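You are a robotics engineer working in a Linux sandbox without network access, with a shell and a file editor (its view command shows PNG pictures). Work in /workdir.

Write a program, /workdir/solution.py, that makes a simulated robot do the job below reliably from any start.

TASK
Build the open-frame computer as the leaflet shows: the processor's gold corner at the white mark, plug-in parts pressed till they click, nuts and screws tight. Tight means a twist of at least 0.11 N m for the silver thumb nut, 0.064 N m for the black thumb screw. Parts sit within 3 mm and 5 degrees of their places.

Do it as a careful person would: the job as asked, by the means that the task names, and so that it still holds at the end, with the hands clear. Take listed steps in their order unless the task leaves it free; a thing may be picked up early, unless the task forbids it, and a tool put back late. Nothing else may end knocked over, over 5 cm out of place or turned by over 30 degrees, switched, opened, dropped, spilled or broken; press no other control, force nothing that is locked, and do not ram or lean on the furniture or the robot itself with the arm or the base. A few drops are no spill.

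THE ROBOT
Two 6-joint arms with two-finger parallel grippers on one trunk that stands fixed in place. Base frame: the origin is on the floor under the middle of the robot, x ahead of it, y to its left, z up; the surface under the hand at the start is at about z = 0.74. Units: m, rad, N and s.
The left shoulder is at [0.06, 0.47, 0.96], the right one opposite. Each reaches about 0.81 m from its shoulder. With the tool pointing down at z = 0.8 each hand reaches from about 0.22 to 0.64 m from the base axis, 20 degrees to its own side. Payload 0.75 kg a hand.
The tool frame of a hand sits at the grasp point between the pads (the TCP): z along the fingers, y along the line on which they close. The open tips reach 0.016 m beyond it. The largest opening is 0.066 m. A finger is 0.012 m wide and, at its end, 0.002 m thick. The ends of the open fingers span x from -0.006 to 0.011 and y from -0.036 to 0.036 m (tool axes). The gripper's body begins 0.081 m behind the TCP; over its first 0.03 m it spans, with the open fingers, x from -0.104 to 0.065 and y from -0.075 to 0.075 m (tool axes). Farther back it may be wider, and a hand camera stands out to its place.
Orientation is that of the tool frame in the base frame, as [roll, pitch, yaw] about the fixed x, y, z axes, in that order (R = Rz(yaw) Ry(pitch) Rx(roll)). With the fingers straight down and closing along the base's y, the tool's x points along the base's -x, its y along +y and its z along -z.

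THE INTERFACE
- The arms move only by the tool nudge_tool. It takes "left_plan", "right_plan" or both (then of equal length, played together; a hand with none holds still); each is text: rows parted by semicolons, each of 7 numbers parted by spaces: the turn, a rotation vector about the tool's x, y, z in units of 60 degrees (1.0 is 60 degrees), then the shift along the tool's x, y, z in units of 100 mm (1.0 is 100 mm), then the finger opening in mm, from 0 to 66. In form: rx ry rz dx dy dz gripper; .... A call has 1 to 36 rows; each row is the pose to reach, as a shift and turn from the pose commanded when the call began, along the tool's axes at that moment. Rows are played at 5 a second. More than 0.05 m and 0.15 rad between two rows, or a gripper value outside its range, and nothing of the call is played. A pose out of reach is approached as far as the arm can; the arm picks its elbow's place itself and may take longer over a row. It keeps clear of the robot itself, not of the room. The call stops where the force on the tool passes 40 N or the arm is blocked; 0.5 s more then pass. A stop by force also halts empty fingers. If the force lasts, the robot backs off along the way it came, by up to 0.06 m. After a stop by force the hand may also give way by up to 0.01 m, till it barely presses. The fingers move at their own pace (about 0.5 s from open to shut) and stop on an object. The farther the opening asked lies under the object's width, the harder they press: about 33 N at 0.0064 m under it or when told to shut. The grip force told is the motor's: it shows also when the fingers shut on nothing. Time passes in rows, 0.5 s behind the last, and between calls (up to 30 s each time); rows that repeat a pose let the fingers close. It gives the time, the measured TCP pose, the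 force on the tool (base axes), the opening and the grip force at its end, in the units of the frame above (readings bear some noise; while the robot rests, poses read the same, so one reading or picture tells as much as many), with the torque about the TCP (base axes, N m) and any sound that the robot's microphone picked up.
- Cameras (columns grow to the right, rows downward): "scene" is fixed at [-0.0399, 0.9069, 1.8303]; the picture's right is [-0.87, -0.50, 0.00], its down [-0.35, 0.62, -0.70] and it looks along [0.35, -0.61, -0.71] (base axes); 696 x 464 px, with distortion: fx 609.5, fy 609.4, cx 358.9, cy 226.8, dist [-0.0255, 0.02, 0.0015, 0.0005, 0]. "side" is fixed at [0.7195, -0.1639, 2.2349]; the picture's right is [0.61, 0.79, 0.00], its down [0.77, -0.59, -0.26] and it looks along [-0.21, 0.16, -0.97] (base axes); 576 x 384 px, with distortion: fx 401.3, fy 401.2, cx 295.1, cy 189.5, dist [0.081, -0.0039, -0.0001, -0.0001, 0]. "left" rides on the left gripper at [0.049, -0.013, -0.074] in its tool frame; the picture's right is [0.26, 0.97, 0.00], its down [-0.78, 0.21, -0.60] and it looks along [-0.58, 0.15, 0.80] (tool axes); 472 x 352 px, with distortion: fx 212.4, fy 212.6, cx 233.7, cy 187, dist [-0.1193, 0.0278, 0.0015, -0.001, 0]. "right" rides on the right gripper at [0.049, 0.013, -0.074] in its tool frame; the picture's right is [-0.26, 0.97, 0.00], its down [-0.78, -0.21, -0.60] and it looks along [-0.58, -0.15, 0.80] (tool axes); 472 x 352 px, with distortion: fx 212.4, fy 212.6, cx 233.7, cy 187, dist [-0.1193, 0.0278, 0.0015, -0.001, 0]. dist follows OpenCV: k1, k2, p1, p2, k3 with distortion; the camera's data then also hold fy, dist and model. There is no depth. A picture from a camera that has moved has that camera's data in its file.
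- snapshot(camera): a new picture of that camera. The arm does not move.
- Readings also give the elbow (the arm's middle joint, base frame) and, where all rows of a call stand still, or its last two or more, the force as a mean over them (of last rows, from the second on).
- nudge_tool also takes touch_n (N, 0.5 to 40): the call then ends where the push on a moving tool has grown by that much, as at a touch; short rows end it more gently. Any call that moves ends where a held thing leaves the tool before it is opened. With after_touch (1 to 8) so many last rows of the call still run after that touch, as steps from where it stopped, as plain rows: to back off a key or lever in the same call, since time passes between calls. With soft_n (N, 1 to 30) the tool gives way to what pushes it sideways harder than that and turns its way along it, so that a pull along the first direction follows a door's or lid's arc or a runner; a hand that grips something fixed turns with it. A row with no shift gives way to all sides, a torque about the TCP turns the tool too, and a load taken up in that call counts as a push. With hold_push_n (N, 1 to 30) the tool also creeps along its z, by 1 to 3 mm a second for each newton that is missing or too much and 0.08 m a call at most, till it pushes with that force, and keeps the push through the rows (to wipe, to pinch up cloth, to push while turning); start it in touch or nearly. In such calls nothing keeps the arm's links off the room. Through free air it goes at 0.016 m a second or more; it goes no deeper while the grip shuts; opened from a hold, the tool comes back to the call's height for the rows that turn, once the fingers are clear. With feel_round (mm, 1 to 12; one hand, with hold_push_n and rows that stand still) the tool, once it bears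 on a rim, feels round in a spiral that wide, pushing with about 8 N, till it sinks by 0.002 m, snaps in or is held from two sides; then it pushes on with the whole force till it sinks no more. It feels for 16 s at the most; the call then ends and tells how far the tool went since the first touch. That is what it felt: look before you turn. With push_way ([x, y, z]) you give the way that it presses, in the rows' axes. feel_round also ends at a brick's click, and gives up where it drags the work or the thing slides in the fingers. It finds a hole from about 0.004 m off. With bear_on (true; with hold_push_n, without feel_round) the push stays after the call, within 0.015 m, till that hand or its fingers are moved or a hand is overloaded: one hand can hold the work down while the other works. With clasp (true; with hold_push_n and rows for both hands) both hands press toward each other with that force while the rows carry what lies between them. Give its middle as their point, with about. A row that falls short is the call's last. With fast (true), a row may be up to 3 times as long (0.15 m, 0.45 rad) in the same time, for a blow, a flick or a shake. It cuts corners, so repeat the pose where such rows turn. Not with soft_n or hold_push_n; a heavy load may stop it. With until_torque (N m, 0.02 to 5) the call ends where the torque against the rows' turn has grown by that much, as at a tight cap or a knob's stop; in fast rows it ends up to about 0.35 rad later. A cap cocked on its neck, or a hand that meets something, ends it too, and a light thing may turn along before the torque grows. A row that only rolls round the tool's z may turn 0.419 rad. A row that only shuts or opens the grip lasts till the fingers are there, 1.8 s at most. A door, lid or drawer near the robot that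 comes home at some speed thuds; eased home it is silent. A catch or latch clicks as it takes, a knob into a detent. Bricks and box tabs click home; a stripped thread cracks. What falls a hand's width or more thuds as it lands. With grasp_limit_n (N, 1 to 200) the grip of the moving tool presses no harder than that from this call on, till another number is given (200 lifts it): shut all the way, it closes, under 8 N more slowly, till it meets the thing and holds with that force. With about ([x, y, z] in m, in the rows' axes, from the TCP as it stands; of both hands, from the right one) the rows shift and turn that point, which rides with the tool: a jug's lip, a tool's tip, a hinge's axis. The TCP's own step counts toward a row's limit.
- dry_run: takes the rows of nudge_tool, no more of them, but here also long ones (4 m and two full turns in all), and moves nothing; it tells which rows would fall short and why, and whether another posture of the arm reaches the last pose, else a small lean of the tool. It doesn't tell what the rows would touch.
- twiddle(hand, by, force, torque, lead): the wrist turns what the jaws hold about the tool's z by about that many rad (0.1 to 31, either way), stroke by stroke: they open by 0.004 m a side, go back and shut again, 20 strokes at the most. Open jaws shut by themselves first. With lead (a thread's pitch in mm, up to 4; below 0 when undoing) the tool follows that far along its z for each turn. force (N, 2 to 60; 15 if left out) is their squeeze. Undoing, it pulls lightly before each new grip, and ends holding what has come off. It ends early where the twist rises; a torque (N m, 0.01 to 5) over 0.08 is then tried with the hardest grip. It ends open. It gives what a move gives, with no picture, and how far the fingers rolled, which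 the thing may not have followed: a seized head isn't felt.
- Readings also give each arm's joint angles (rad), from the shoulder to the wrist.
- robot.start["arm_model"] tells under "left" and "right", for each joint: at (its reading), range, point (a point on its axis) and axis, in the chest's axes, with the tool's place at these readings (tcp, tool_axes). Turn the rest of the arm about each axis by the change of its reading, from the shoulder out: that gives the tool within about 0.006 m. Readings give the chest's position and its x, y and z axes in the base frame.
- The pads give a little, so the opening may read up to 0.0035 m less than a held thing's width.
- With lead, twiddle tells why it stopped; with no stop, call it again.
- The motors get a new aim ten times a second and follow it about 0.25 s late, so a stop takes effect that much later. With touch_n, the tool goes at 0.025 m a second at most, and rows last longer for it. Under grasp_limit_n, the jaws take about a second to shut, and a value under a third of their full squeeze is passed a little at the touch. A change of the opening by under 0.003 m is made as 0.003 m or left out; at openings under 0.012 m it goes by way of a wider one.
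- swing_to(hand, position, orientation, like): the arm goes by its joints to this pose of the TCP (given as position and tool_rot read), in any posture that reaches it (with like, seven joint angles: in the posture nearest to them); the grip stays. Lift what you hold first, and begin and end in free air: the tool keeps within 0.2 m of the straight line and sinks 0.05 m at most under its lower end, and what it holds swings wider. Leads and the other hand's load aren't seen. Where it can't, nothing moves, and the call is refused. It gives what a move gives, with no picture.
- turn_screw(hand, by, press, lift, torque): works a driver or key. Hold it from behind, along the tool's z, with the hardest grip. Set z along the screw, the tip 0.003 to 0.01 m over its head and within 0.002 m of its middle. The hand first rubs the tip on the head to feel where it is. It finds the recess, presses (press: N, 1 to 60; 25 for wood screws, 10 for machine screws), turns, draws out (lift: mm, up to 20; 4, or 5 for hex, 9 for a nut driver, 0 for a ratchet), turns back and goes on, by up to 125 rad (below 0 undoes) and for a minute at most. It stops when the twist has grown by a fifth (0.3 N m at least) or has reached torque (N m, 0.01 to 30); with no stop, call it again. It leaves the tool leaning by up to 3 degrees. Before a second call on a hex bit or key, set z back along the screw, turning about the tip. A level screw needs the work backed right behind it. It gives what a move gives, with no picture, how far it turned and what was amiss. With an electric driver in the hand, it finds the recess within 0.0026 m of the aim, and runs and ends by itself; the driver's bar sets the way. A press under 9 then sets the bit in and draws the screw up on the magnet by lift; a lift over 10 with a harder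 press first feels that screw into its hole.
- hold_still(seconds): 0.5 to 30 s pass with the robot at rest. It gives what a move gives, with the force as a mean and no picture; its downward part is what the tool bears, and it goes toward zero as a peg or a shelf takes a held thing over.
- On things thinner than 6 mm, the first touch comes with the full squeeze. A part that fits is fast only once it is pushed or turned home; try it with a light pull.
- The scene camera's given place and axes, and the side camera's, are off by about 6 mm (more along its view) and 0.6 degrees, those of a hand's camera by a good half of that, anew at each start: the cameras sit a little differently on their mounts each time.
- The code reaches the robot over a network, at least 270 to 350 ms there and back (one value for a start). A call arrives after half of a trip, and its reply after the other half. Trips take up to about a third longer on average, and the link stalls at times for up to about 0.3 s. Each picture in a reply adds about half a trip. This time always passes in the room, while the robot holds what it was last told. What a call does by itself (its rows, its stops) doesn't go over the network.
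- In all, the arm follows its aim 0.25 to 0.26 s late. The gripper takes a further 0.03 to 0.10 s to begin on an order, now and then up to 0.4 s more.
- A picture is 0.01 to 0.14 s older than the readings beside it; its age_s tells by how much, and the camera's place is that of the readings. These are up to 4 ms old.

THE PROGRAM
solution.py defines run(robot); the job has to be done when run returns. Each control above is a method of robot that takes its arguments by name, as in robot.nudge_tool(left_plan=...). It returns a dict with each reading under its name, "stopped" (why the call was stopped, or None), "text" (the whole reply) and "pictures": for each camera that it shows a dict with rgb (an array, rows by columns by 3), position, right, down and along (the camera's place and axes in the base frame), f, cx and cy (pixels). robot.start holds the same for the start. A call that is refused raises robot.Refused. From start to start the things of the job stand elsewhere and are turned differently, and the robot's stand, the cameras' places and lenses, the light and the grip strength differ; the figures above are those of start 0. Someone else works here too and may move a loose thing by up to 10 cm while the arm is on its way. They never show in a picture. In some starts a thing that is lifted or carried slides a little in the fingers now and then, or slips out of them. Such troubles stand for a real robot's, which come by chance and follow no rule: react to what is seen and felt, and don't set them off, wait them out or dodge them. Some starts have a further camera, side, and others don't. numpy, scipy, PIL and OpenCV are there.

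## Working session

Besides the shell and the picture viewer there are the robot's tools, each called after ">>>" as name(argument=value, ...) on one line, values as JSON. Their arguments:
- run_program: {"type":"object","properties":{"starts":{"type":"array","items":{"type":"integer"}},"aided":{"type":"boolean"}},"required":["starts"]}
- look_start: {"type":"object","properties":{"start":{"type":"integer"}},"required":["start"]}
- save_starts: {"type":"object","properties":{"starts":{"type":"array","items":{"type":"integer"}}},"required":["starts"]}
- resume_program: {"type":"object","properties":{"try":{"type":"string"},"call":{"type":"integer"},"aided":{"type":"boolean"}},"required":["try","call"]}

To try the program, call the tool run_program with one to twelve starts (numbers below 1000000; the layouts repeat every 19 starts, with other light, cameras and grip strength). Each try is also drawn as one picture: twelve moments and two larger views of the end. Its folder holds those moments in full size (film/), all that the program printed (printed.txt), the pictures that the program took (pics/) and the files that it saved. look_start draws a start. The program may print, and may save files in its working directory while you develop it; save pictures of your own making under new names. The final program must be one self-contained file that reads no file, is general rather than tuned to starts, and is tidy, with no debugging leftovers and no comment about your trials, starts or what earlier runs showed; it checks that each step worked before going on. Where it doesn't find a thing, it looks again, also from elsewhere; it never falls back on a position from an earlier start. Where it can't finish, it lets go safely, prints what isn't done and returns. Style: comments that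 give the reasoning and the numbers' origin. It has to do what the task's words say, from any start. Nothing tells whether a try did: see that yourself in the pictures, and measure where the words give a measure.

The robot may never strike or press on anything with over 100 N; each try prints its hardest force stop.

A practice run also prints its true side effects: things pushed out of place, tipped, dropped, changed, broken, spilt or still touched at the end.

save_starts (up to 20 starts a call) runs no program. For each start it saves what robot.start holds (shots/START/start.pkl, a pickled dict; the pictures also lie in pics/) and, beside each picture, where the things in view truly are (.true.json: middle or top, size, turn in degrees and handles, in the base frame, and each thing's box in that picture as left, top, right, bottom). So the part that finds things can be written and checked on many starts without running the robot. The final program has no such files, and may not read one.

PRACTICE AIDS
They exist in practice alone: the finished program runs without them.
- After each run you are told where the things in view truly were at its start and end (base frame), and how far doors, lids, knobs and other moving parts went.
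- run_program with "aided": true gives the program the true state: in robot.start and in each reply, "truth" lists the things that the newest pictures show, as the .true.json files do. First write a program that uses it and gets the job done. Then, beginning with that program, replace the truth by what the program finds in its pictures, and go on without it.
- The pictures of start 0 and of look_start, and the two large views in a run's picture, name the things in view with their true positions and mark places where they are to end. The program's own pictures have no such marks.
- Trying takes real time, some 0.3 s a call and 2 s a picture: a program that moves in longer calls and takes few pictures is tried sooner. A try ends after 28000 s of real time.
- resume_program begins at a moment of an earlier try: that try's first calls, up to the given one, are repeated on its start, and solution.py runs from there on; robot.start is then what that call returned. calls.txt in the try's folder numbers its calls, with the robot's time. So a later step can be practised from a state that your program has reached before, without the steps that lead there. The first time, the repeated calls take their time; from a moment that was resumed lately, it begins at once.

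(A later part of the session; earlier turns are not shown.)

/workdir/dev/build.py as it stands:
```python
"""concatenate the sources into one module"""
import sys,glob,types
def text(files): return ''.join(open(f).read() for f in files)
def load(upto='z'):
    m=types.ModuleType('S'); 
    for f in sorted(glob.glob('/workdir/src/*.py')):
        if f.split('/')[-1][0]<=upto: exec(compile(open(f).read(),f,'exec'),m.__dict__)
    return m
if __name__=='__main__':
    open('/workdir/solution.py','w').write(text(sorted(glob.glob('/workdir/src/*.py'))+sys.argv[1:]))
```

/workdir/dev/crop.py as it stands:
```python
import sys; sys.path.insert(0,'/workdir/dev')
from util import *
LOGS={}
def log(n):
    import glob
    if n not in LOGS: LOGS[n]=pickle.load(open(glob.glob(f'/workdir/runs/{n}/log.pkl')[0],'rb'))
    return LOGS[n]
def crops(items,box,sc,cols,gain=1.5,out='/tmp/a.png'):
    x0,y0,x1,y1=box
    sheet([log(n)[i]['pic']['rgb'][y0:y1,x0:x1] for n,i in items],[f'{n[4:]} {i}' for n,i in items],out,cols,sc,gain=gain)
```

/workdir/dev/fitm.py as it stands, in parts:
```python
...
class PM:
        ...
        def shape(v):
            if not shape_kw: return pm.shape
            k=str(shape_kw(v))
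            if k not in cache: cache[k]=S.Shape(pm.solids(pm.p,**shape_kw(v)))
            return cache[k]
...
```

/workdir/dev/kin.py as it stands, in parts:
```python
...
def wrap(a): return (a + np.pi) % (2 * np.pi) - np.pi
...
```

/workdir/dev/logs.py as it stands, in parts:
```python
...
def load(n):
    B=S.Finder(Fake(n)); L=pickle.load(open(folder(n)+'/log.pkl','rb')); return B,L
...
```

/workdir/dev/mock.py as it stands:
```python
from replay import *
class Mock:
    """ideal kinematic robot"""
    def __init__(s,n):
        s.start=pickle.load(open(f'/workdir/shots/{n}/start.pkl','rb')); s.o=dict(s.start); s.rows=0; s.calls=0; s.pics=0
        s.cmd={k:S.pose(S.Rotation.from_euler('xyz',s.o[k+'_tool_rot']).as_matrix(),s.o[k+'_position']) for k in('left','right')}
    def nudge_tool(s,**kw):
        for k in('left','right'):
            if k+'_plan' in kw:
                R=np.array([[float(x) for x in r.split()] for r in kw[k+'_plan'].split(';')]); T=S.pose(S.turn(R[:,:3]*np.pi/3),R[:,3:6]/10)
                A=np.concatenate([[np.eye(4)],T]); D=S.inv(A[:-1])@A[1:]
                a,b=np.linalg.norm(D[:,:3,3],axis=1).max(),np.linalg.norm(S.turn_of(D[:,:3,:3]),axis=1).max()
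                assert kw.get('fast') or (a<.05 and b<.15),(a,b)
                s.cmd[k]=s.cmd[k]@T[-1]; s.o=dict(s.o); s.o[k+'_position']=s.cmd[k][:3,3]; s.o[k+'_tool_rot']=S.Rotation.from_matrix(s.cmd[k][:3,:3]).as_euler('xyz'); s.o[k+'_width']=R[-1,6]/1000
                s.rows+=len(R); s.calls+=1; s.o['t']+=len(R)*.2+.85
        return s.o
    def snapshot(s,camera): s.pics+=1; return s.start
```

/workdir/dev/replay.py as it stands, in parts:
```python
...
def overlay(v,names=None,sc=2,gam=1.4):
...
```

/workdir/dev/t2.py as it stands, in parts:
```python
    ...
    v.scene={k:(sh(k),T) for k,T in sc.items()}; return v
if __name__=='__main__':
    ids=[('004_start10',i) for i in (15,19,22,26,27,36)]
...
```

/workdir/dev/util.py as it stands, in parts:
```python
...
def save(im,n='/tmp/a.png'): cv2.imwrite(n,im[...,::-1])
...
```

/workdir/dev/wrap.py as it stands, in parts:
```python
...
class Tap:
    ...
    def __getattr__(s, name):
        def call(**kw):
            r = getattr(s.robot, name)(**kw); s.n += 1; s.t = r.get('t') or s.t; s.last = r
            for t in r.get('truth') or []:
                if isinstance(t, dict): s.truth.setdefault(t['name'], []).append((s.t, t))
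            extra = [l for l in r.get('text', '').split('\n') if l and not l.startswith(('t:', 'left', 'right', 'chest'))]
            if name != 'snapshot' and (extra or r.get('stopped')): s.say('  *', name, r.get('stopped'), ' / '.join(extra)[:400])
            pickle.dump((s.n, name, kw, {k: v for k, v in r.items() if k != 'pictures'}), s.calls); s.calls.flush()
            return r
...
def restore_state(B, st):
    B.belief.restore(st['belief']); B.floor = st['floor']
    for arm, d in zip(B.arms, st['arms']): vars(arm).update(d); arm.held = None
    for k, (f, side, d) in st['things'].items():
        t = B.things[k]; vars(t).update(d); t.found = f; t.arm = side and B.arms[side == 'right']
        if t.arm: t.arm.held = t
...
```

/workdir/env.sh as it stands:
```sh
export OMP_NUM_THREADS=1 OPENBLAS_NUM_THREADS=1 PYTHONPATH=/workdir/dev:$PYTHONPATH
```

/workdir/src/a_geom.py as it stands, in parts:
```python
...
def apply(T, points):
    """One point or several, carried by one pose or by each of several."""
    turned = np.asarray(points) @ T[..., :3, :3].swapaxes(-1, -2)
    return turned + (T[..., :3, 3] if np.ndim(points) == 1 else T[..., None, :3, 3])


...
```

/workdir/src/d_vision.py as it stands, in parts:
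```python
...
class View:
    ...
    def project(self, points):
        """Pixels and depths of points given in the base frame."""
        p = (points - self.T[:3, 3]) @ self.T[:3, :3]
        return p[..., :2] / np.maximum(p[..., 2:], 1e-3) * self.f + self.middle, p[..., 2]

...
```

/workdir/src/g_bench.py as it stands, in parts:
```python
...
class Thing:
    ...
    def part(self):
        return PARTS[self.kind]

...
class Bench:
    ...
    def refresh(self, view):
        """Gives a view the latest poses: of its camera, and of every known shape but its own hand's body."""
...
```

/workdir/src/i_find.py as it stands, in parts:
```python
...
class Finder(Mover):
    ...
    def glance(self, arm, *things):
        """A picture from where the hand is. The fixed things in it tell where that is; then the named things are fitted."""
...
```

>>> run_program(starts=[0,1,2,14], aided=true)

```text
start 0: the program ran to its end; ended at 321 s after 115 calls; force stops 0; side effects: rig shield is still touched; picture: runs/012_start0/film.png
truly, at the start (base frame, m): processor middle [0.284, 0.387, 0.756], turned -90.0 degrees; red socket frame middle [0.362, -0.255, 0.757], turned -90.0 degrees; cooler fan middle [0.409, 0.383, 0.792], turned -90.0 degrees; silver thumb nut middle [0.289, -0.178, 0.749], turned -22.0 degrees; silver thumb nut middle [0.303, -0.228, 0.753], turned 112.0 degrees; gold heat shield middle [0.344, 0.387, 0.752], turned -90.0 degrees; memory module middle [0.349, 0.292, 0.765], turned -90.0 degrees; memory module middle [0.35, 0.244, 0.765], turned -90.0 degrees; tower cooler middle [0.71, 0.345, 0.776], turned 101.0 degrees; sound card middle [0.439, -0.328, 0.8], turned -90.0 degrees; graphics card middle [0.606, -0.264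, 0.762], turned -96.0 degrees; black thumb screw middle [0.263, -0.358, 0.753], turned 54.0 degrees; black thumb screw middle [0.312, -0.406, 0.753], turned 115.0 degrees; purple system disk middle [0.499, 0.258, 0.796], turned -90.0 degrees; open computer frame middle [0.407, 0.01, 0.801], turned -90.0 degrees; card holder middle [0.412, -0.3, 0.761], turned -90.0 degrees
truly, at the end (base frame, m): processor middle [0.355, -0.012, 0.763], turned -90.0 degrees; red socket frame middle [0.369, -0.007, 0.774], turned 90.0 degrees; cooler fan middle [0.409, 0.383, 0.792], turned -90.0 degrees; silver thumb nut middle [0.289, -0.178, 0.749], turned -22.0 degrees; silver thumb nut middle [0.303, -0.228, 0.753], turned 112.0 degrees; gold heat shield middle [0.345, 0.387, 0.774], turned -90.0 degrees; memory module middle [0.349, 0.292, 0.765], turned -90.0 degrees; memory module middle [0.349, 0.244, 0.765], turned -90.0 degrees; tower cooler middle [0.71, 0.345, 0.776], turned 101.0 degrees; sound card middle [0.439, -0.328, 0.8], turned -90.0 degrees; graphics card middle [0.606, -0.264, 0.762], turned -96.0 degrees; black thumb screw middle [0.263, -0.358, 0.753], turned 54.0 degrees; black thumb screw middle [0.312, -0.406, 0.753], turned 115.0 degrees; purple system disk middle [0.499, 0.258, 0.796], turned -90.0 degrees; memory holder middle [0.399, 0.332, 0.754], turned -90.0 degrees; green jack plug middle [0.517, 0.498, 0.747], turned -101.0 degrees
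^^^^^^^^^^^^^^^^^^^^^^^^^^^^^^^^^^^^
  File "solution.py", line 1264, in go
    path = self.through(self.route(arm, goal))
                        ~~~~~~~~~~^^^^^^^^^^^
  File "solution.py", line 1243, in route
    raise Trouble('no free way for the arm')
<run_path>.Trouble: no free way for the arm

start 1: the program ran to its end; ended at 287 s after 97 calls; force stops 0; side effects: rig socket frame is still touched; picture: runs/012_start1/film.png
truly, at the start (base frame, m): processor middle [0.3, 0.277, 0.756], turned -88.0 degrees; red socket frame middle [0.372, -0.366, 0.757], turned -95.0 degrees; cooler fan middle [0.425, 0.277, 0.792], turned -88.0 degrees; silver thumb nut middle [0.32, -0.307, 0.753], turned 43.0 degrees; silver thumb nut middle [0.273, -0.358, 0.753], turned -89.0 degrees; gold heat shield middle [0.36, 0.279, 0.752], turned -88.0 degrees; memory module middle [0.368, 0.184, 0.765], turned -88.0 degrees; memory module middle [0.37, 0.137, 0.765], turned -88.0 degrees; tower cooler middle [0.601, 0.292, 0.776], turned 79.0 degrees; sound card middle [0.443, -0.445, 0.8], turned -95.0 degrees; graphics card middle [0.508, -0.294, 0.778], turned 173.0 degrees; black thumb screw middle [0.301, -0.435, 0.759], turned -95.0 degrees; black thumb screw middle [0.27, -0.479, 0.753], turned 62.0 degrees; purple system disk middle [0.52, 0.155, 0.796], turned -88.0 degrees; open computer frame middle [0.407, -0.09, 0.801], turned -90.0 degrees; memory holder middle [0.417, 0.226, 0.754], turned -88.0 degrees
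truly, at the end (base frame, m): processor middle [0.356, -0.114, 0.765], turned -87.0 degrees; red socket frame middle [0.375, -0.365, 0.779], turned -95.0 degrees; cooler fan middle [0.425, 0.277, 0.792], turned -88.0 degrees; silver thumb nut middle [0.32, -0.307, 0.753], turned 43.0 degrees; silver thumb nut middle [0.273, -0.358, 0.753], turned -89.0 degrees; gold heat shield middle [0.36, 0.279, 0.752], turned -88.0 degrees; memory module middle [0.368, 0.184, 0.765], turned -88.0 degrees; memory module middle [0.37, 0.137, 0.765], turned -88.0 degrees; tower cooler middle [0.601, 0.292, 0.776], turned 79.0 degrees; sound card middle [0.443, -0.445, 0.8], turned -95.0 degrees; graphics card middle [0.508, -0.294, 0.778], turned 173.0 degrees; black thumb screw middle [0.301, -0.435, 0.759], turned -95.0 degrees; black thumb screw middle [0.27, -0.479, 0.753], turned 62.0 degrees; purple system disk middle [0.52, 0.155, 0.796], turned -88.0 degrees; card holder middle [0.418, -0.415, 0.761], turned -95.0 degrees; open computer frame middle [0.407, -0.09, 0.801], turned -90.0 degrees
^^^^^^^^^^^^^^^^^^^^^^^^^^^^^^^^^^^^
  File "solution.py", line 1264, in go
    path = self.through(self.route(arm, goal))
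                        ~~~~~~~~~~^^^^^^^^^^^
  File "solution.py", line 1243, in route
    raise Trouble('no free way for the arm')
<run_path>.Trouble: no free way for the arm

start 2: the program ran to its end; ended at 64 s after 15 calls; force stops 0; side effects: none; picture: runs/012_start2/film.png
truly, at the start (base frame, m): processor middle [0.297, 0.325, 0.756], turned -90.0 degrees; red socket frame middle [0.362, -0.305, 0.757], turned -90.0 degrees; cooler fan middle [0.593, 0.296, 0.786], turned -94.0 degrees; silver thumb nut middle [0.286, -0.243, 0.753], turned -34.0 degrees; silver thumb nut middle [0.292, -0.315, 0.753], turned -90.0 degrees; gold heat shield middle [0.357, 0.325, 0.752], turned -90.0 degrees; memory module middle [0.362, 0.23, 0.765], turned -90.0 degrees; memory module middle [0.362, 0.182, 0.765], turned -90.0 degrees; tower cooler middle [0.512, 0.32, 0.807], turned -90.0 degrees; sound card middle [0.439, -0.378, 0.8], turned -90.0 degrees; graphics card middle [0.57, -0.351, 0.764], turned 171.0 degrees; black thumb screw middle [0.271, -0.373, 0.753], turned -146.0 degrees; black thumb screw middle [0.255, -0.415, 0.747], turned -68.0 degrees; purple system disk middle [0.512, 0.195, 0.796], turned -90.0 degrees; card holder middle [0.412, -0.35, 0.761], turned -90.0 degrees; open computer frame middle [0.407, -0.04, 0.801], turned -90.0 degrees
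truly, at the end (base frame, m): processor middle [0.297, 0.325, 0.756], turned -90.0 degrees; red socket frame middle [0.362, -0.305, 0.757], turned -90.0 degrees; cooler fan middle [0.593, 0.296, 0.786], turned -94.0 degrees; silver thumb nut middle [0.286, -0.243, 0.753], turned -34.0 degrees; silver thumb nut middle [0.292, -0.315, 0.753], turned -90.0 degrees; gold heat shield middle [0.357, 0.325, 0.752], turned -90.0 degrees; memory module middle [0.362, 0.23, 0.765], turned -90.0 degrees; memory module middle [0.362, 0.182, 0.765], turned -90.0 degrees; tower cooler middle [0.512, 0.32, 0.807], turned -90.0 degrees; sound card middle [0.439, -0.378, 0.8], turned -90.0 degrees; graphics card middle [0.57, -0.351, 0.764], turned 171.0 degrees; black thumb screw middle [0.271, -0.373, 0.753], turned -146.0 degrees; black thumb screw middle [0.255, -0.415, 0.747], turned -68.0 degrees; purple system disk middle [0.512, 0.195, 0.796], turned -90.0 degrees; card holder middle [0.412, -0.35, 0.761], turned -90.0 degrees; computer leaflet middle [0.796, -0.278, 0.873], turned -91.0 degrees
=points[points[:, 2] > middle[2]], earlier=near, skip=thing))
                 ~~~~~~~~~^^^^^^^^^^^^^^^^^^^^^^^^^^^^^^^^^^^^^^^^^^^^^^^^^^^^^^^^^^^^^^^^^^^^^^^^^^^^^^^^^^^^^
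  File "solution.py", line 1421, in look
    raise Trouble('no place to look from')
<run_path>.Trouble: no place to look from

start 14: the program ran to its end; ended at 158 s after 41 calls; force stops 0; side effects: none; picture: runs/012_start14/film.png
truly, at the start (base frame, m): processor middle [0.294, 0.448, 0.756], turned -98.0 degrees; red socket frame middle [0.362, -0.205, 0.757], turned -90.0 degrees; cooler fan middle [0.417, 0.426, 0.792], turned -98.0 degrees; silver thumb nut middle [0.278, -0.19, 0.753], turned 103.0 degrees; silver thumb nut middle [0.264, -0.242, 0.753], turned -77.0 degrees; gold heat shield middle [0.354, 0.44, 0.752], turned -98.0 degrees; memory module middle [0.345, 0.345, 0.765], turned -98.0 degrees; memory module middle [0.338, 0.298, 0.765], turned -98.0 degrees; tower cooler middle [0.55, 0.446, 0.78], turned -106.0 degrees; sound card middle [0.439, -0.278, 0.8], turned -90.0 degrees; graphics card middle [0.579, -0.249, 0.781], turned 77.0 degrees; black thumb screw middle [0.297, -0.28, 0.759], turned -90.0 degrees; black thumb screw middle [0.278, -0.32, 0.753], turned -22.0 degrees; purple system disk middle [0.489, 0.289, 0.796], turned -98.0 degrees; card holder middle [0.412, -0.25, 0.761], turned -90.0 degrees; open computer frame middle [0.407, 0.06, 0.801], turned -90.0 degrees
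truly, at the end (base frame, m): processor middle [0.294, 0.448, 0.756], turned -98.0 degrees; red socket frame middle [0.362, -0.205, 0.757], turned -90.0 degrees; cooler fan middle [0.417, 0.426, 0.792], turned -98.0 degrees; silver thumb nut middle [0.278, -0.19, 0.753], turned 103.0 degrees; silver thumb nut middle [0.264, -0.242, 0.753], turned -77.0 degrees; gold heat shield middle [0.354, 0.44, 0.752], turned -98.0 degrees; memory module middle [0.345, 0.345, 0.765], turned -98.0 degrees; memory module middle [0.338, 0.298, 0.765], turned -98.0 degrees; tower cooler middle [0.55, 0.446, 0.78], turned -106.0 degrees; sound card middle [0.439, -0.278, 0.8], turned -90.0 degrees; graphics card middle [0.579, -0.249, 0.781], turned 77.0 degrees; black thumb screw middle [0.297, -0.28, 0.759], turned -90.0 degrees; black thumb screw middle [0.278, -0.32, 0.753], turned -22.0 degrees; purple system disk middle [0.489, 0.289, 0.796], turned -98.0 degrees; card holder middle [0.412, -0.25, 0.761], turned -90.0 degrees; green jack plug middle [0.517, 0.548, 0.747], turned -101.0 degrees
^^
  File "solution.py", line 1489, in survey
    self.seek(thing, self.home_region(thing), views[arm])
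    ~~~~~~~~~^^^^^^^^^^^^^^^^^^^^^^^^^^^^^^^^^^^^^^^^^^^^
  File "solution.py", line 1450, in seek
    raise Trouble(f'the {thing.kind} was not found')
<run_path>.Trouble: the screw was not found
```

```bash
cd /workdir; grep -v '^ \|Traceb' runs/012_start0/log.txt | cut -c1-200; echo; grep -v '^ \|Traceb' runs/012_start1/log.txt | cut -c1-200; grep seek runs/012_start14/log.txt runs/012_start2/log.txt -h
```

```text
13 38 seek graphics card 0 0.766 0.354 0 [0.61 -0.26 0.76] [0.997 -0.015 0.081]
15 56 seek graphics card 1 0.67 0.317 1 [0.61 -0.262 0.763] [0.996 -0.035 0.08]
15 56 seek cooler 0 0.575 0.411 0 [0.709 0.358 0.775] [0.875 0.001 -0.483]
17 73 seek cooler 1 0.503 0.117 1 [0.707 0.358 0.777] [0.876 0.012 -0.483]
17 73 seek screw 1 0 0.428 0.409 0 [0.274 -0.359 0.755] [0.993 0.119 -0.005]
19 88 seek screw 1 1 0.45 0.404 0 [0.311 -0.234 0.753] [0.985 -0.139 0.105]
21 96 seek screw 1 2 0.372 0.37 1 [0.272 -0.368 0.753] [0.958 0.141 -0.249]
23 103 seek screw 1 3 0.422 0.37 0 [0.317 -0.406 0.755] [0.994 -0.046 -0.097]
25 108 seek screw 1 4 0.426 0.374 1 [0.319 -0.407 0.751] [0.966 0.218 -0.14]
27 116 seek screw 1 5 0.392 0.385 2 [0.282 -0.367 0.746] [0.965 0.122 0.232]
29 123 seek screw 1 6 0.351 0.349 3 [0.274 -0.362 0.751] [-0.118 -0.032 0.992]
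29 123 seek screw 2 0 0.299 0.17 0 [0.309 -0.232 0.755] [0.933 0.101 -0.346]
31 131 seek screw 2 1 0.407 0.368 0 [0.318 -0.405 0.754] [0.98 0.191 -0.052]
33 137 seek screw 2 2 0.349 0.339 1 [0.318 -0.405 0.755] [0.98 0.073 -0.184]
35 145 seek screw 2 3 0.357 0.328 2 [0.318 -0.404 0.754] [0.955 -0.28 -0.102]
37 151 seek screw 2 4 0.387 0.313 3 [0.319 -0.406 0.753] [1 -0.007 0.002]
37 151 seek nut 1 0 0.486 0.474 0 [0.293 -0.177 0.75] [0.047 0.216 0.975]
39 162 seek nut 1 1 0.497 0.419 0 [0.308 -0.224 0.757] [0.963 0.059 0.262]
41 167 seek nut 1 2 0.73 0.383 1 [0.309 -0.227 0.755] [0.002 -0.223 -0.975]
41 167 seek nut 2 0 0.342 0.207 0 [0.293 -0.176 0.755] [0.93 -0.095 0.356]
43 174 seek nut 2 1 0.505 0.232 1 [0.293 -0.173 0.751] [-0.347 0.131 0.929]
44 179 MARK surveyed
44 179 LEG processor left 2.42 0.06 [-0.002 -0.002 -1] [-1 -0.027 0.002]
47 190 before 0.409
49 193 settle [-0.5 -0.8 1.4] [0.273 -0.541 0.074] [[0.5 165.9]]
51 196 settle [0.7 -2 0.9] [-0.129 -0.511 -0.34] [[0.5 165.9]]
53 199 settle [-0.168 0.835 0.658] [0.141 -0.271 -0.046] [[0.4 169.8]]
54 202 shut 0.0388 0.04
56 203 lifted 0.0388 0.425 [0.4 -0.2 -1.3 0.8 0.5 -0.3]
58 209 over [-4.3 -3.6 28.6 -0.6 1 -0.3] [-4.2 5.6 -1.7] 38.8
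60 212 settle [-0.6 0.7 -1.3] [0.675 0.182 0.134] [[0.4 140]]
62 216 settle [0.44 -0.429 -0.849] [0.331 -0.115 0.091] [[0.5 131.5]]
64 219 settle [-0.49 0.224 0.189] [0.165 -0.042 0.096] [[0.4 142.2]]
64 219 hover [0.5 -0.3 6.6 -0.2 0 -0.1] [5 -8.7 -1.6] 38.8
65 222 down [-0.1 -0 4.4 -0 -0.1 0] [-6 9.9 0.4] 38.8
66 224 push 3 [-0 -0.7 2.6 -0.1 -0.1 0.1] [0.4 0.3 5.3] 38.8
67 226 push 6 [0.1 -0.7 2.4 -0.3 -0.1 0.1] [5.3 -7.6 11.1] 38.8
68 226 seen [-0.5 -0.8 2.8 -0.4 -0.1 0] [5.3 -7.6 11.1] 38.8
69 229 relaxed [-0.9 -1.1 4.1 -0.1 -0.1 0] [-1.1 1.6 -0.2] 38.8
72 233 after 0.62 [-1.3 -0.4 3.5 -0.4 0.9 -0] [3.8 -5.9 -0.9] 49.8
73 235 MARK processor
73 235 LEG socket frame right 1.15 0.064 [-0.006 -0.136 -0.991] [-0.015 0.991 -0.136]
76 244 before 0.487
78 248 settle [0.747 0.524 0.817] [0.075 -0.417 -0.126] [[0.5 309.6]]
80 251 settle [-0.043 -0.042 -0.551] [-0.073 -0.145 -0.129] [[0.4 338.1]]
81 253 shut 0.053 0.054
83 255 lifted 0.053 0.578 [-0 0.2 1.1 -0.1 -0.8 -0.1]
86 266 over [1.4 0.4 35.5 0.5 0.3 -0.1] [-1.3 -3.3 -2.6] 53
88 269 settle [-2.8 -0.1 -2.5] [-0.42 0.201 0.155] [[0.6 282.2]]
90 273 settle [1.3 -0.2 1.1] [0.152 -0.462 0.027] [[0.4 282.1]]
92 276 settle [0.5 0.9 3.4] [0.501 -0.22 -0.037] [[0.4 282.1]]
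94 279 settle [0.8 0 2.3] [0.181 -0.077 -0.063] [[0.4 281.1]]
94 279 hover [-0.8 -0.1 14.7 -0.2 0.1 0.1] [0.1 1.8 -2.3] 53
95 283 down [3.4 4.8 13.6 1.2 -0.8 0.1] [-0.7 -0.8 3.7] 53
96 285 push 3 [3.6 4.8 13.5 1.3 -0.7 0] [1.3 0.7 10.6] 53
97 287 push 6 [3.7 4.7 13.4 1.3 -0.9 0] [-2.5 -4.1 14.9] 53
98 287 seen [3.3 5 13.5 0.8 -0.9 0] [-2.5 -4.1 14.9] 53
99 290 relaxed [3 5.4 13.7 0.9 -0.9 0] [2.4 3 -2.8] 53
102 294 after 0.21 [4.1 4.5 13.7 -1.2 -0.5 -0.6] [3.7 4.9 -0.2] 64
103 296 MARK socket frame
103 296 LEG heat shield left 4.27 0.036 [-0.005 0.005 -1] [-0.022 1 0.005]
106 306 before 0.33
108 310 settle [1.1 -1.5 -1.3] [-0.404 -0.807 0.128] [[0.3 256.4]]
110 313 settle [-0.793 -0.512 0.933] [-0.058 -0.371 0.232] [[0.4 353]]
112 316 settle [0.38 0.091 -0.624] [0.013 -0.149 0.026] [[0.3 275.1]]
113 319 shut 0.0213 0.022
115 321 lifted 0.0213 0.439 [-0.5 0.4 1.6 -1.3 0.6 -0.4]
<run_path>.Trouble: no free way for the arm


21 72 seek graphics card 0 0.227 0.213 0 [0.555 -0.311 0.771] [-0.984 -0.009 0.179]
23 85 seek graphics card 1 0.563 0.192 1 [0.513 -0.294 0.777] [-0.804 -0.002 0.595]
23 85 seek cooler 0 0.571 0.33 0 [0.606 0.294 0.775] [0.873 0.004 -0.488]
25 101 seek cooler 1 0.555 -0.0215 1 [0.606 0.294 0.777] [0.874 0 -0.486]
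25 101 seek screw 1 0 0.427 0.367 0 [0.278 -0.48 0.753] [0.9 0.394 -0.189]
27 113 seek screw 1 1 0.267 0.249 0 [0.331 -0.316 0.753] [-0.204 -0.179 -0.963]
29 119 seek screw 1 2 0.343 0.296 1 [0.331 -0.309 0.748] [0.885 -0.094 0.455]
31 128 seek screw 1 3 0.3 0.296 1 [0.28 -0.473 0.754] [0.965 -0.174 -0.196]
33 134 seek screw 1 4 0.513 0.487 2 [0.277 -0.479 0.751] [0.976 0.207 -0.063]
35 140 seek screw 1 5 0.48 0.39 0 [0.307 -0.434 0.757] [0.018 -0.076 0.997]
37 144 seek screw 1 6 0.524 0.384 3 [0.277 -0.479 0.752] [0.991 0.119 -0.054]
37 144 seek screw 2 0 0.371 0.331 0 [0.333 -0.312 0.753] [0.974 -0.102 -0.201]
39 153 seek screw 2 1 0.376 0.348 1 [0.333 -0.315 0.755] [0.079 -0.097 -0.992]
41 162 seek screw 2 2 0.656 0.474 0 [0.305 -0.438 0.755] [0.001 -0.001 1]
43 168 seek screw 2 3 0.4 0.306 1 [0.311 -0.438 0.762] [0.986 -0.014 -0.169]
45 177 seek screw 2 4 0.638 0.474 2 [0.307 -0.436 0.758] [-0.071 -0.125 0.99]
45 177 seek nut 1 0 0.562 0.499 0 [0.326 -0.307 0.755] [0.008 -0.263 0.965]
47 185 seek nut 1 1 0.65 0.391 1 [0.327 -0.306 0.752] [0.13 0.026 0.991]
47 185 seek nut 2 0 0.517 0.229 0 [0.279 -0.357 0.754] [-0.239 -0.208 -0.948]
49 192 seek nut 2 1 0.492 0.158 1 [0.28 -0.356 0.754] [0.973 -0.215 0.086]
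50 196 MARK surveyed
50 196 LEG processor left 3.88 0.06 [0.021 -0.378 -0.925] [-0.044 0.924 -0.379]
53 206 before 0.468
55 210 settle [2.1 -2.5 1.3] [-0.12 -0.387 -0.101] [[0.4 130.7]]
57 213 settle [-1.3 -0.5 1.5] [-0.05 -0.14 -0.055] [[0.4 133.8]]
59 217 settle [-0.7 0.9 -1.1] [0.449 0.21 -0.372] [[0.4 139.5]]
61 220 settle [1.2 0.1 1.7] [-0.03 -0.07 0.152] [[0.4 137.9]]
62 223 shut 0.0389 0.04
64 225 lifted 0.0389 0.425 [-1.7 -0.3 -1.8 1.2 -0 -0.3]
66 230 over [-4.6 -5.1 34.8 -0.3 -0.2 -0] [-7.4 11.7 0.4] 38.9
68 234 settle [2 3.3 -6.3] [0.398 -0.241 0.16] [[0.5 108.9]]
70 237 settle [0.591 0.492 0.672] [0.025 -0.356 0.142] [[0.5 119.1]]
72 240 settle [-0.271 -0.798 0.377] [-0.214 -0.346 -0.24] [[0.5 116]]
74 243 settle [-1.3 0.4 0.5] [0.39 0.15 -0.32] [[0.5 113.6]]
74 243 hover [1.3 -0.5 6.3 -0.4 -0.2 0.3] [9.2 -15.9 -0.8] 38.9
75 247 down [2.1 -1.9 6.5 -0.6 -0.3 -0.2] [2 -2.5 2.4] 38.9
76 249 push 3 [1.8 -1.5 6.3 -0.4 -0.2 0] [-5.5 11.1 7.5] 38.6
77 251 push 6 [1.9 -1.4 6.2 -0.5 0.1 0.1] [-1 2.5 11.4] 38.6
78 251 seen [1.6 -1.3 6.1 -0.5 0.2 0.1] [-1 2.5 11.4] 38.6
79 254 relaxed [1.7 -2 9.2 -0.5 0.1 0] [2 -2.4 0.6] 38.9
82 257 after 0.54 [0.1 0.3 4.4 -3.2 0.1 1.5] [-4.1 8.4 -2.1] 49.9
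83 259 MARK processor
83 259 LEG socket frame right 0.865 0.064 [0.004 0.004 -1] [-0.074 -0.997 -0.004]
86 269 before 0.404
88 272 settle [1.4 -0.1 0.2] [0.259 0.17 -0.305] [[0.4 311.3]]
90 276 settle [0.2 -0.3 1.2] [-0.016 0.066 -0.033] [[0.4 308.5]]
92 279 settle [1.7 0.6 0.7] [0.261 -0.211 0.018] [[0.4 313.1]]
94 282 settle [0.8 0.9 1.1] [0.021 -0.081 0.047] [[0.4 312.1]]
95 284 shut 0.0531 0.054
97 286 lifted 0.0531 0.534 [-1.6 -0.1 -0.7 0 0.2 -0.1]
<run_path>.Trouble: no free way for the arm

13 37 seek graphics card 0 0.459 0.21 0 [0.579 -0.255 0.78] [-0.951 0.293 0.097]
15 56 seek graphics card 1 0.482 0.182 1 [0.578 -0.252 0.781] [-0.951 0.289 0.106]
15 56 seek cooler 0 0.384 0.171 0 [0.553 0.441 0.781] [0.908 -0.072 -0.412]
17 68 seek cooler 1 0.362 0.195 1 [0.553 0.442 0.779] [0.894 -0.071 -0.443]
17 68 seek screw 1 0 0.617 0.483 0 [0.278 -0.325 0.749] [1 -0.014 0.021]
19 80 seek screw 1 1 0.429 0.281 1 [0.27 -0.328 0.752] [0.998 -0.038 -0.041]
19 80 seek screw 2 0 0.328 0.0773 0 [0.266 -0.249 0.752] [0.983 0.128 -0.132]
21 86 seek screw 2 1 0.299 0.218 1 [0.266 -0.249 0.747] [0.983 0.041 -0.179]
23 93 seek screw 2 2 0.233 0.198 2 [0.265 -0.253 0.749] [0.919 -0.192 -0.344]
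25 100 seek screw 2 3 0.214 0.123 3 [0.262 -0.249 0.751] [0.965 -0.092 -0.247]
27 106 seek screw 2 4 0.245 0.166 3 [0.267 -0.249 0.748] [0.94 -0.059 -0.337]
29 113 seek screw 2 5 0.225 0.134 3 [0.266 -0.247 0.755] [0.978 0.023 -0.208]
31 120 seek screw 2 6 0.218 0.191 0 [0.208 -0.072 0.754] [0.113 -0.155 -0.981]
33 126 seek screw 2 7 0.217 0.212 1 [0.207 -0.08 0.754] [0.096 -0.194 0.976]
35 136 seek screw 2 8 0.224 0.223 0 [0.205 -0.346 0.753] [-0.19 -0.174 0.966]
37 144 seek screw 2 9 0.067 0.0478 0 [0.182 -0.094 0.748] [0.997 0.033 0.067]
39 150 seek screw 2 10 0.268 0.218 3 [0.267 -0.25 0.749] [0.999 0.045 0.011]
    self.seek(thing, self.home_region(thing), views[arm])
  File "solution.py", line 1450, in seek
12 35 seek graphics card 0 0.597 0.337 0 [0.583 -0.348 0.764] [0.998 -0.06 -0.022]
14 51 seek graphics card 1 0.553 0.342 1 [0.584 -0.348 0.765] [0.999 -0.038 -0.037]
14 51 seek fan 0 0.611 0.584 0 [0.603 0.301 0.789] [0.005 -0.043 0.999]
    self.seek(thing, self.home_region(thing), views[arm])
  File "solution.py", line 1446, in seek
```

```bash
cd /workdir; . ./env.sh; cat > dev/show.py <<'E'
"""show.py RUN n,n,n [names] [half] : pictures of a run with the fitted models"""
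from replay import *
from mock import Mock
import os
S=build.load('z'); _c=os.getcwd(); os.chdir('/tmp'); exec(open('/workdir/dev/wrap.py').read(),S.__dict__); os.chdir(_c)
import replay; replay.S=S
def records(f):
    with open(f,'rb') as h:
        while True:
            try: yield pickle.load(h)
            except EOFError: return
def rundir(r): return r if os.path.isdir(r) else glob.glob(f'/workdir/runs/*{r.split("_")[0]}_start{r.split("_")[1]}')[0]
def views(r): return {v['n']:v for v in records(rundir(r)+'/views.pkl')}
def calls(r): return {c[0]:c for c in records(rundir(r)+'/calls.pkl')}
def bench(r,rec,cls=None):
    B=(cls or getattr(S,'Builder',S.Handler))(Mock(int(rundir(r).split('start')[-1].split('_')[0])%19)); S.restore_state(B,rec['state']); return B,B.arms[rec['side']=='right']
def zoomed(v,p,names,half=.05,size=380):
    px,d=v.project(np.array(p)); r=half*v.f/d; sc=size/2/r; k=4 if sc>3 else 2
    im=overlay(v,names,k) if names else cv2.resize((255*(v.rgb/255.)**(1/1.4)).astype(np.uint8),None,fx=k,fy=k,interpolation=cv2.INTER_CUBIC); c=(px+.5)*k
    return np.ascontiguousarray(cv2.warpAffine(im,np.array([[sc/k,0,size/2-c[0]*sc/k],[0,sc/k,size/2-c[1]*sc/k]]),(size,size))[::-1,::-1])
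def grid(ims,cols=4):
    ims=list(ims)
    while len(ims)%cols and len(ims)>cols: ims.append(ims[0]*0)
    save(np.vstack([np.hstack(ims[i:i+cols]) for i in range(0,len(ims),cols)]))
def label(im,t): cv2.putText(im,str(t),(4,16),0,.55,(255,255,0),1); return im
def truths(r,name):
    for n,c in calls(r).items():
        for t in c[3].get('truth') or []:
            if name in t['name']: yield n,t['centre'],t['yaw'],t['tilt']
if __name__=='__main__':
    ims=[]; names=sys.argv[2].split(','); half=float(sys.argv[3])/1000
    for spec in sys.argv[1].split('+'):
        r,ns=spec.split(':'); V=views(r)
        for n in map(int,ns.split(',')):
            B,arm=bench(r,V[n]); B.robot.snapshot=lambda camera:{'pictures':{camera:V[n]['pic']}}
            th=[B.things[k] for k in names]; v=B.refresh(B.glance(arm,*[t for t in th if t.found]))
            nm=[k for k in names if k in v.scene] if len(sys.argv)<5 else []
            ims.append(label(zoomed(v,S.apply(th[0].T,th[0].part.shape.centre),nm,half) if half else np.ascontiguousarray(overlay(v,nm or [arm.side+' fingers'],1)[::-1,::-1][40:-40,40:-40]),f'{r} {n}'))
    grid(ims,4 if half else 3)
E
python3 dev/show.py 12_0:53,64,68,72+12_1:61,74,78,82 processor,frame 45; python3 -c "
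from show import *
for r in ('12_0','12_1'): print(list(truths(r,'processor'))[-14:])"
```

```text
[(102, [0.355, -0.012, 0.763], -90.0, 0), (103, [0.355, -0.012, 0.763], -90.0, 0), (104, [0.355, -0.012, 0.763], -90.0, 0), (105, [0.355, -0.012, 0.763], -90.0, 0), (106, [0.355, -0.012, 0.763], -90.0, 0), (107, [0.355, -0.012, 0.763], -90.0, 0), (108, [0.355, -0.012, 0.763], -90.0, 0), (109, [0.355, -0.012, 0.763], -90.0, 0), (110, [0.355, -0.012, 0.763], -90.0, 0), (111, [0.355, -0.012, 0.763], -90.0, 0), (112, [0.355, -0.012, 0.763], -90.0, 0), (113, [0.355, -0.012, 0.763], -90.0, 0), (114, [0.355, -0.012, 0.763], -90.0, 0), (115, [0.355, -0.012, 0.763], -90.0, 0)]
[(84, [0.356, -0.114, 0.765], -87.0, 4), (85, [0.356, -0.114, 0.765], -87.0, 4), (86, [0.356, -0.114, 0.765], -87.0, 4), (87, [0.356, -0.114, 0.765], -87.0, 4), (88, [0.356, -0.114, 0.765], -87.0, 4), (89, [0.356, -0.114, 0.765], -87.0, 4), (90, [0.356, -0.114, 0.765], -87.0, 4), (91, [0.356, -0.114, 0.765], -87.0, 4), (92, [0.356, -0.114, 0.765], -87.0, 4), (93, [0.356, -0.114, 0.765], -87.0, 4), (94, [0.356, -0.114, 0.765], -87.0, 4), (95, [0.356, -0.114, 0.765], -87.0, 4), (96, [0.356, -0.114, 0.765], -87.0, 4), (97, [0.356, -0.114, 0.765], -87.0, 4)]
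```

View /tmp/a.png

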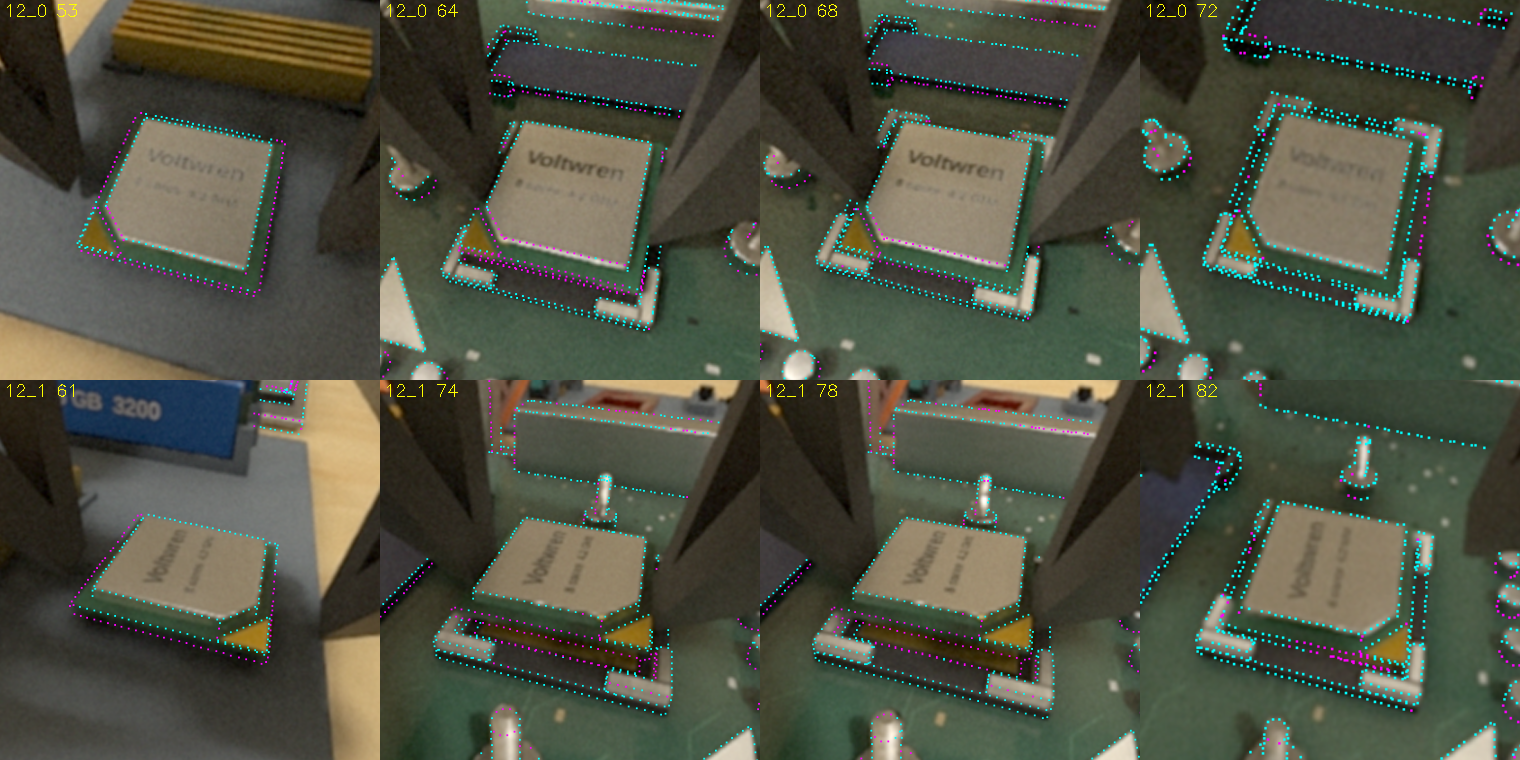

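```bash
cd /workdir; cat env.sh; wc -l src/*.py dev/*.py; ls runs | tail -30; ls states
```

```text
export OMP_NUM_THREADS=1 OPENBLAS_NUM_THREADS=1 PYTHONPATH=/workdir/dev:$PYTHONPATH
   294 src/a_geom.py
    16 src/b_mat.py
   177 src/c_parts.py
   356 src/d_vision.py
    61 src/e_filter.py
   137 src/f_arm.py
    80 src/g_bench.py
   200 src/h_moves.py
   176 src/i_find.py
   127 src/j_hand.py
    46 dev/arm0.py
    10 dev/build.py
    10 dev/crop.py
    38 dev/e1.py
    30 dev/e2.py
    13 dev/e3.py
    23 dev/e4.py
    27 dev/e5.py
    96 dev/fitm.py
    16 dev/ident.py
    49 dev/kin.py
    20 dev/logs.py
    17 dev/mock.py
    20 dev/refit.py
    29 dev/replay.py
    23 dev/sagfit.py
    14 dev/sheet.py
    39 dev/show.py
    13 dev/t2.py
    39 dev/util.py
    51 dev/wrap.py
    18 dev/x1.py
    27 dev/x2.py
  2292 total
005_start9
006_start13
007_start10
007_start13
008_start10
009_start10
010_start0
010_start1
010_start2
010_start3
010_start4
010_start5
010_start6
010_start7
010_start8
010_start9
011_start10
011_start11
011_start12
011_start13
011_start14
011_start15
011_start16
011_start17
011_start18
011_start3
012_start0
012_start1
012_start14
012_start2
0_178.8.pkl
0_234.7.pkl
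0_296.0.pkl
1_195.6.pkl
1_259.0.pkl
```

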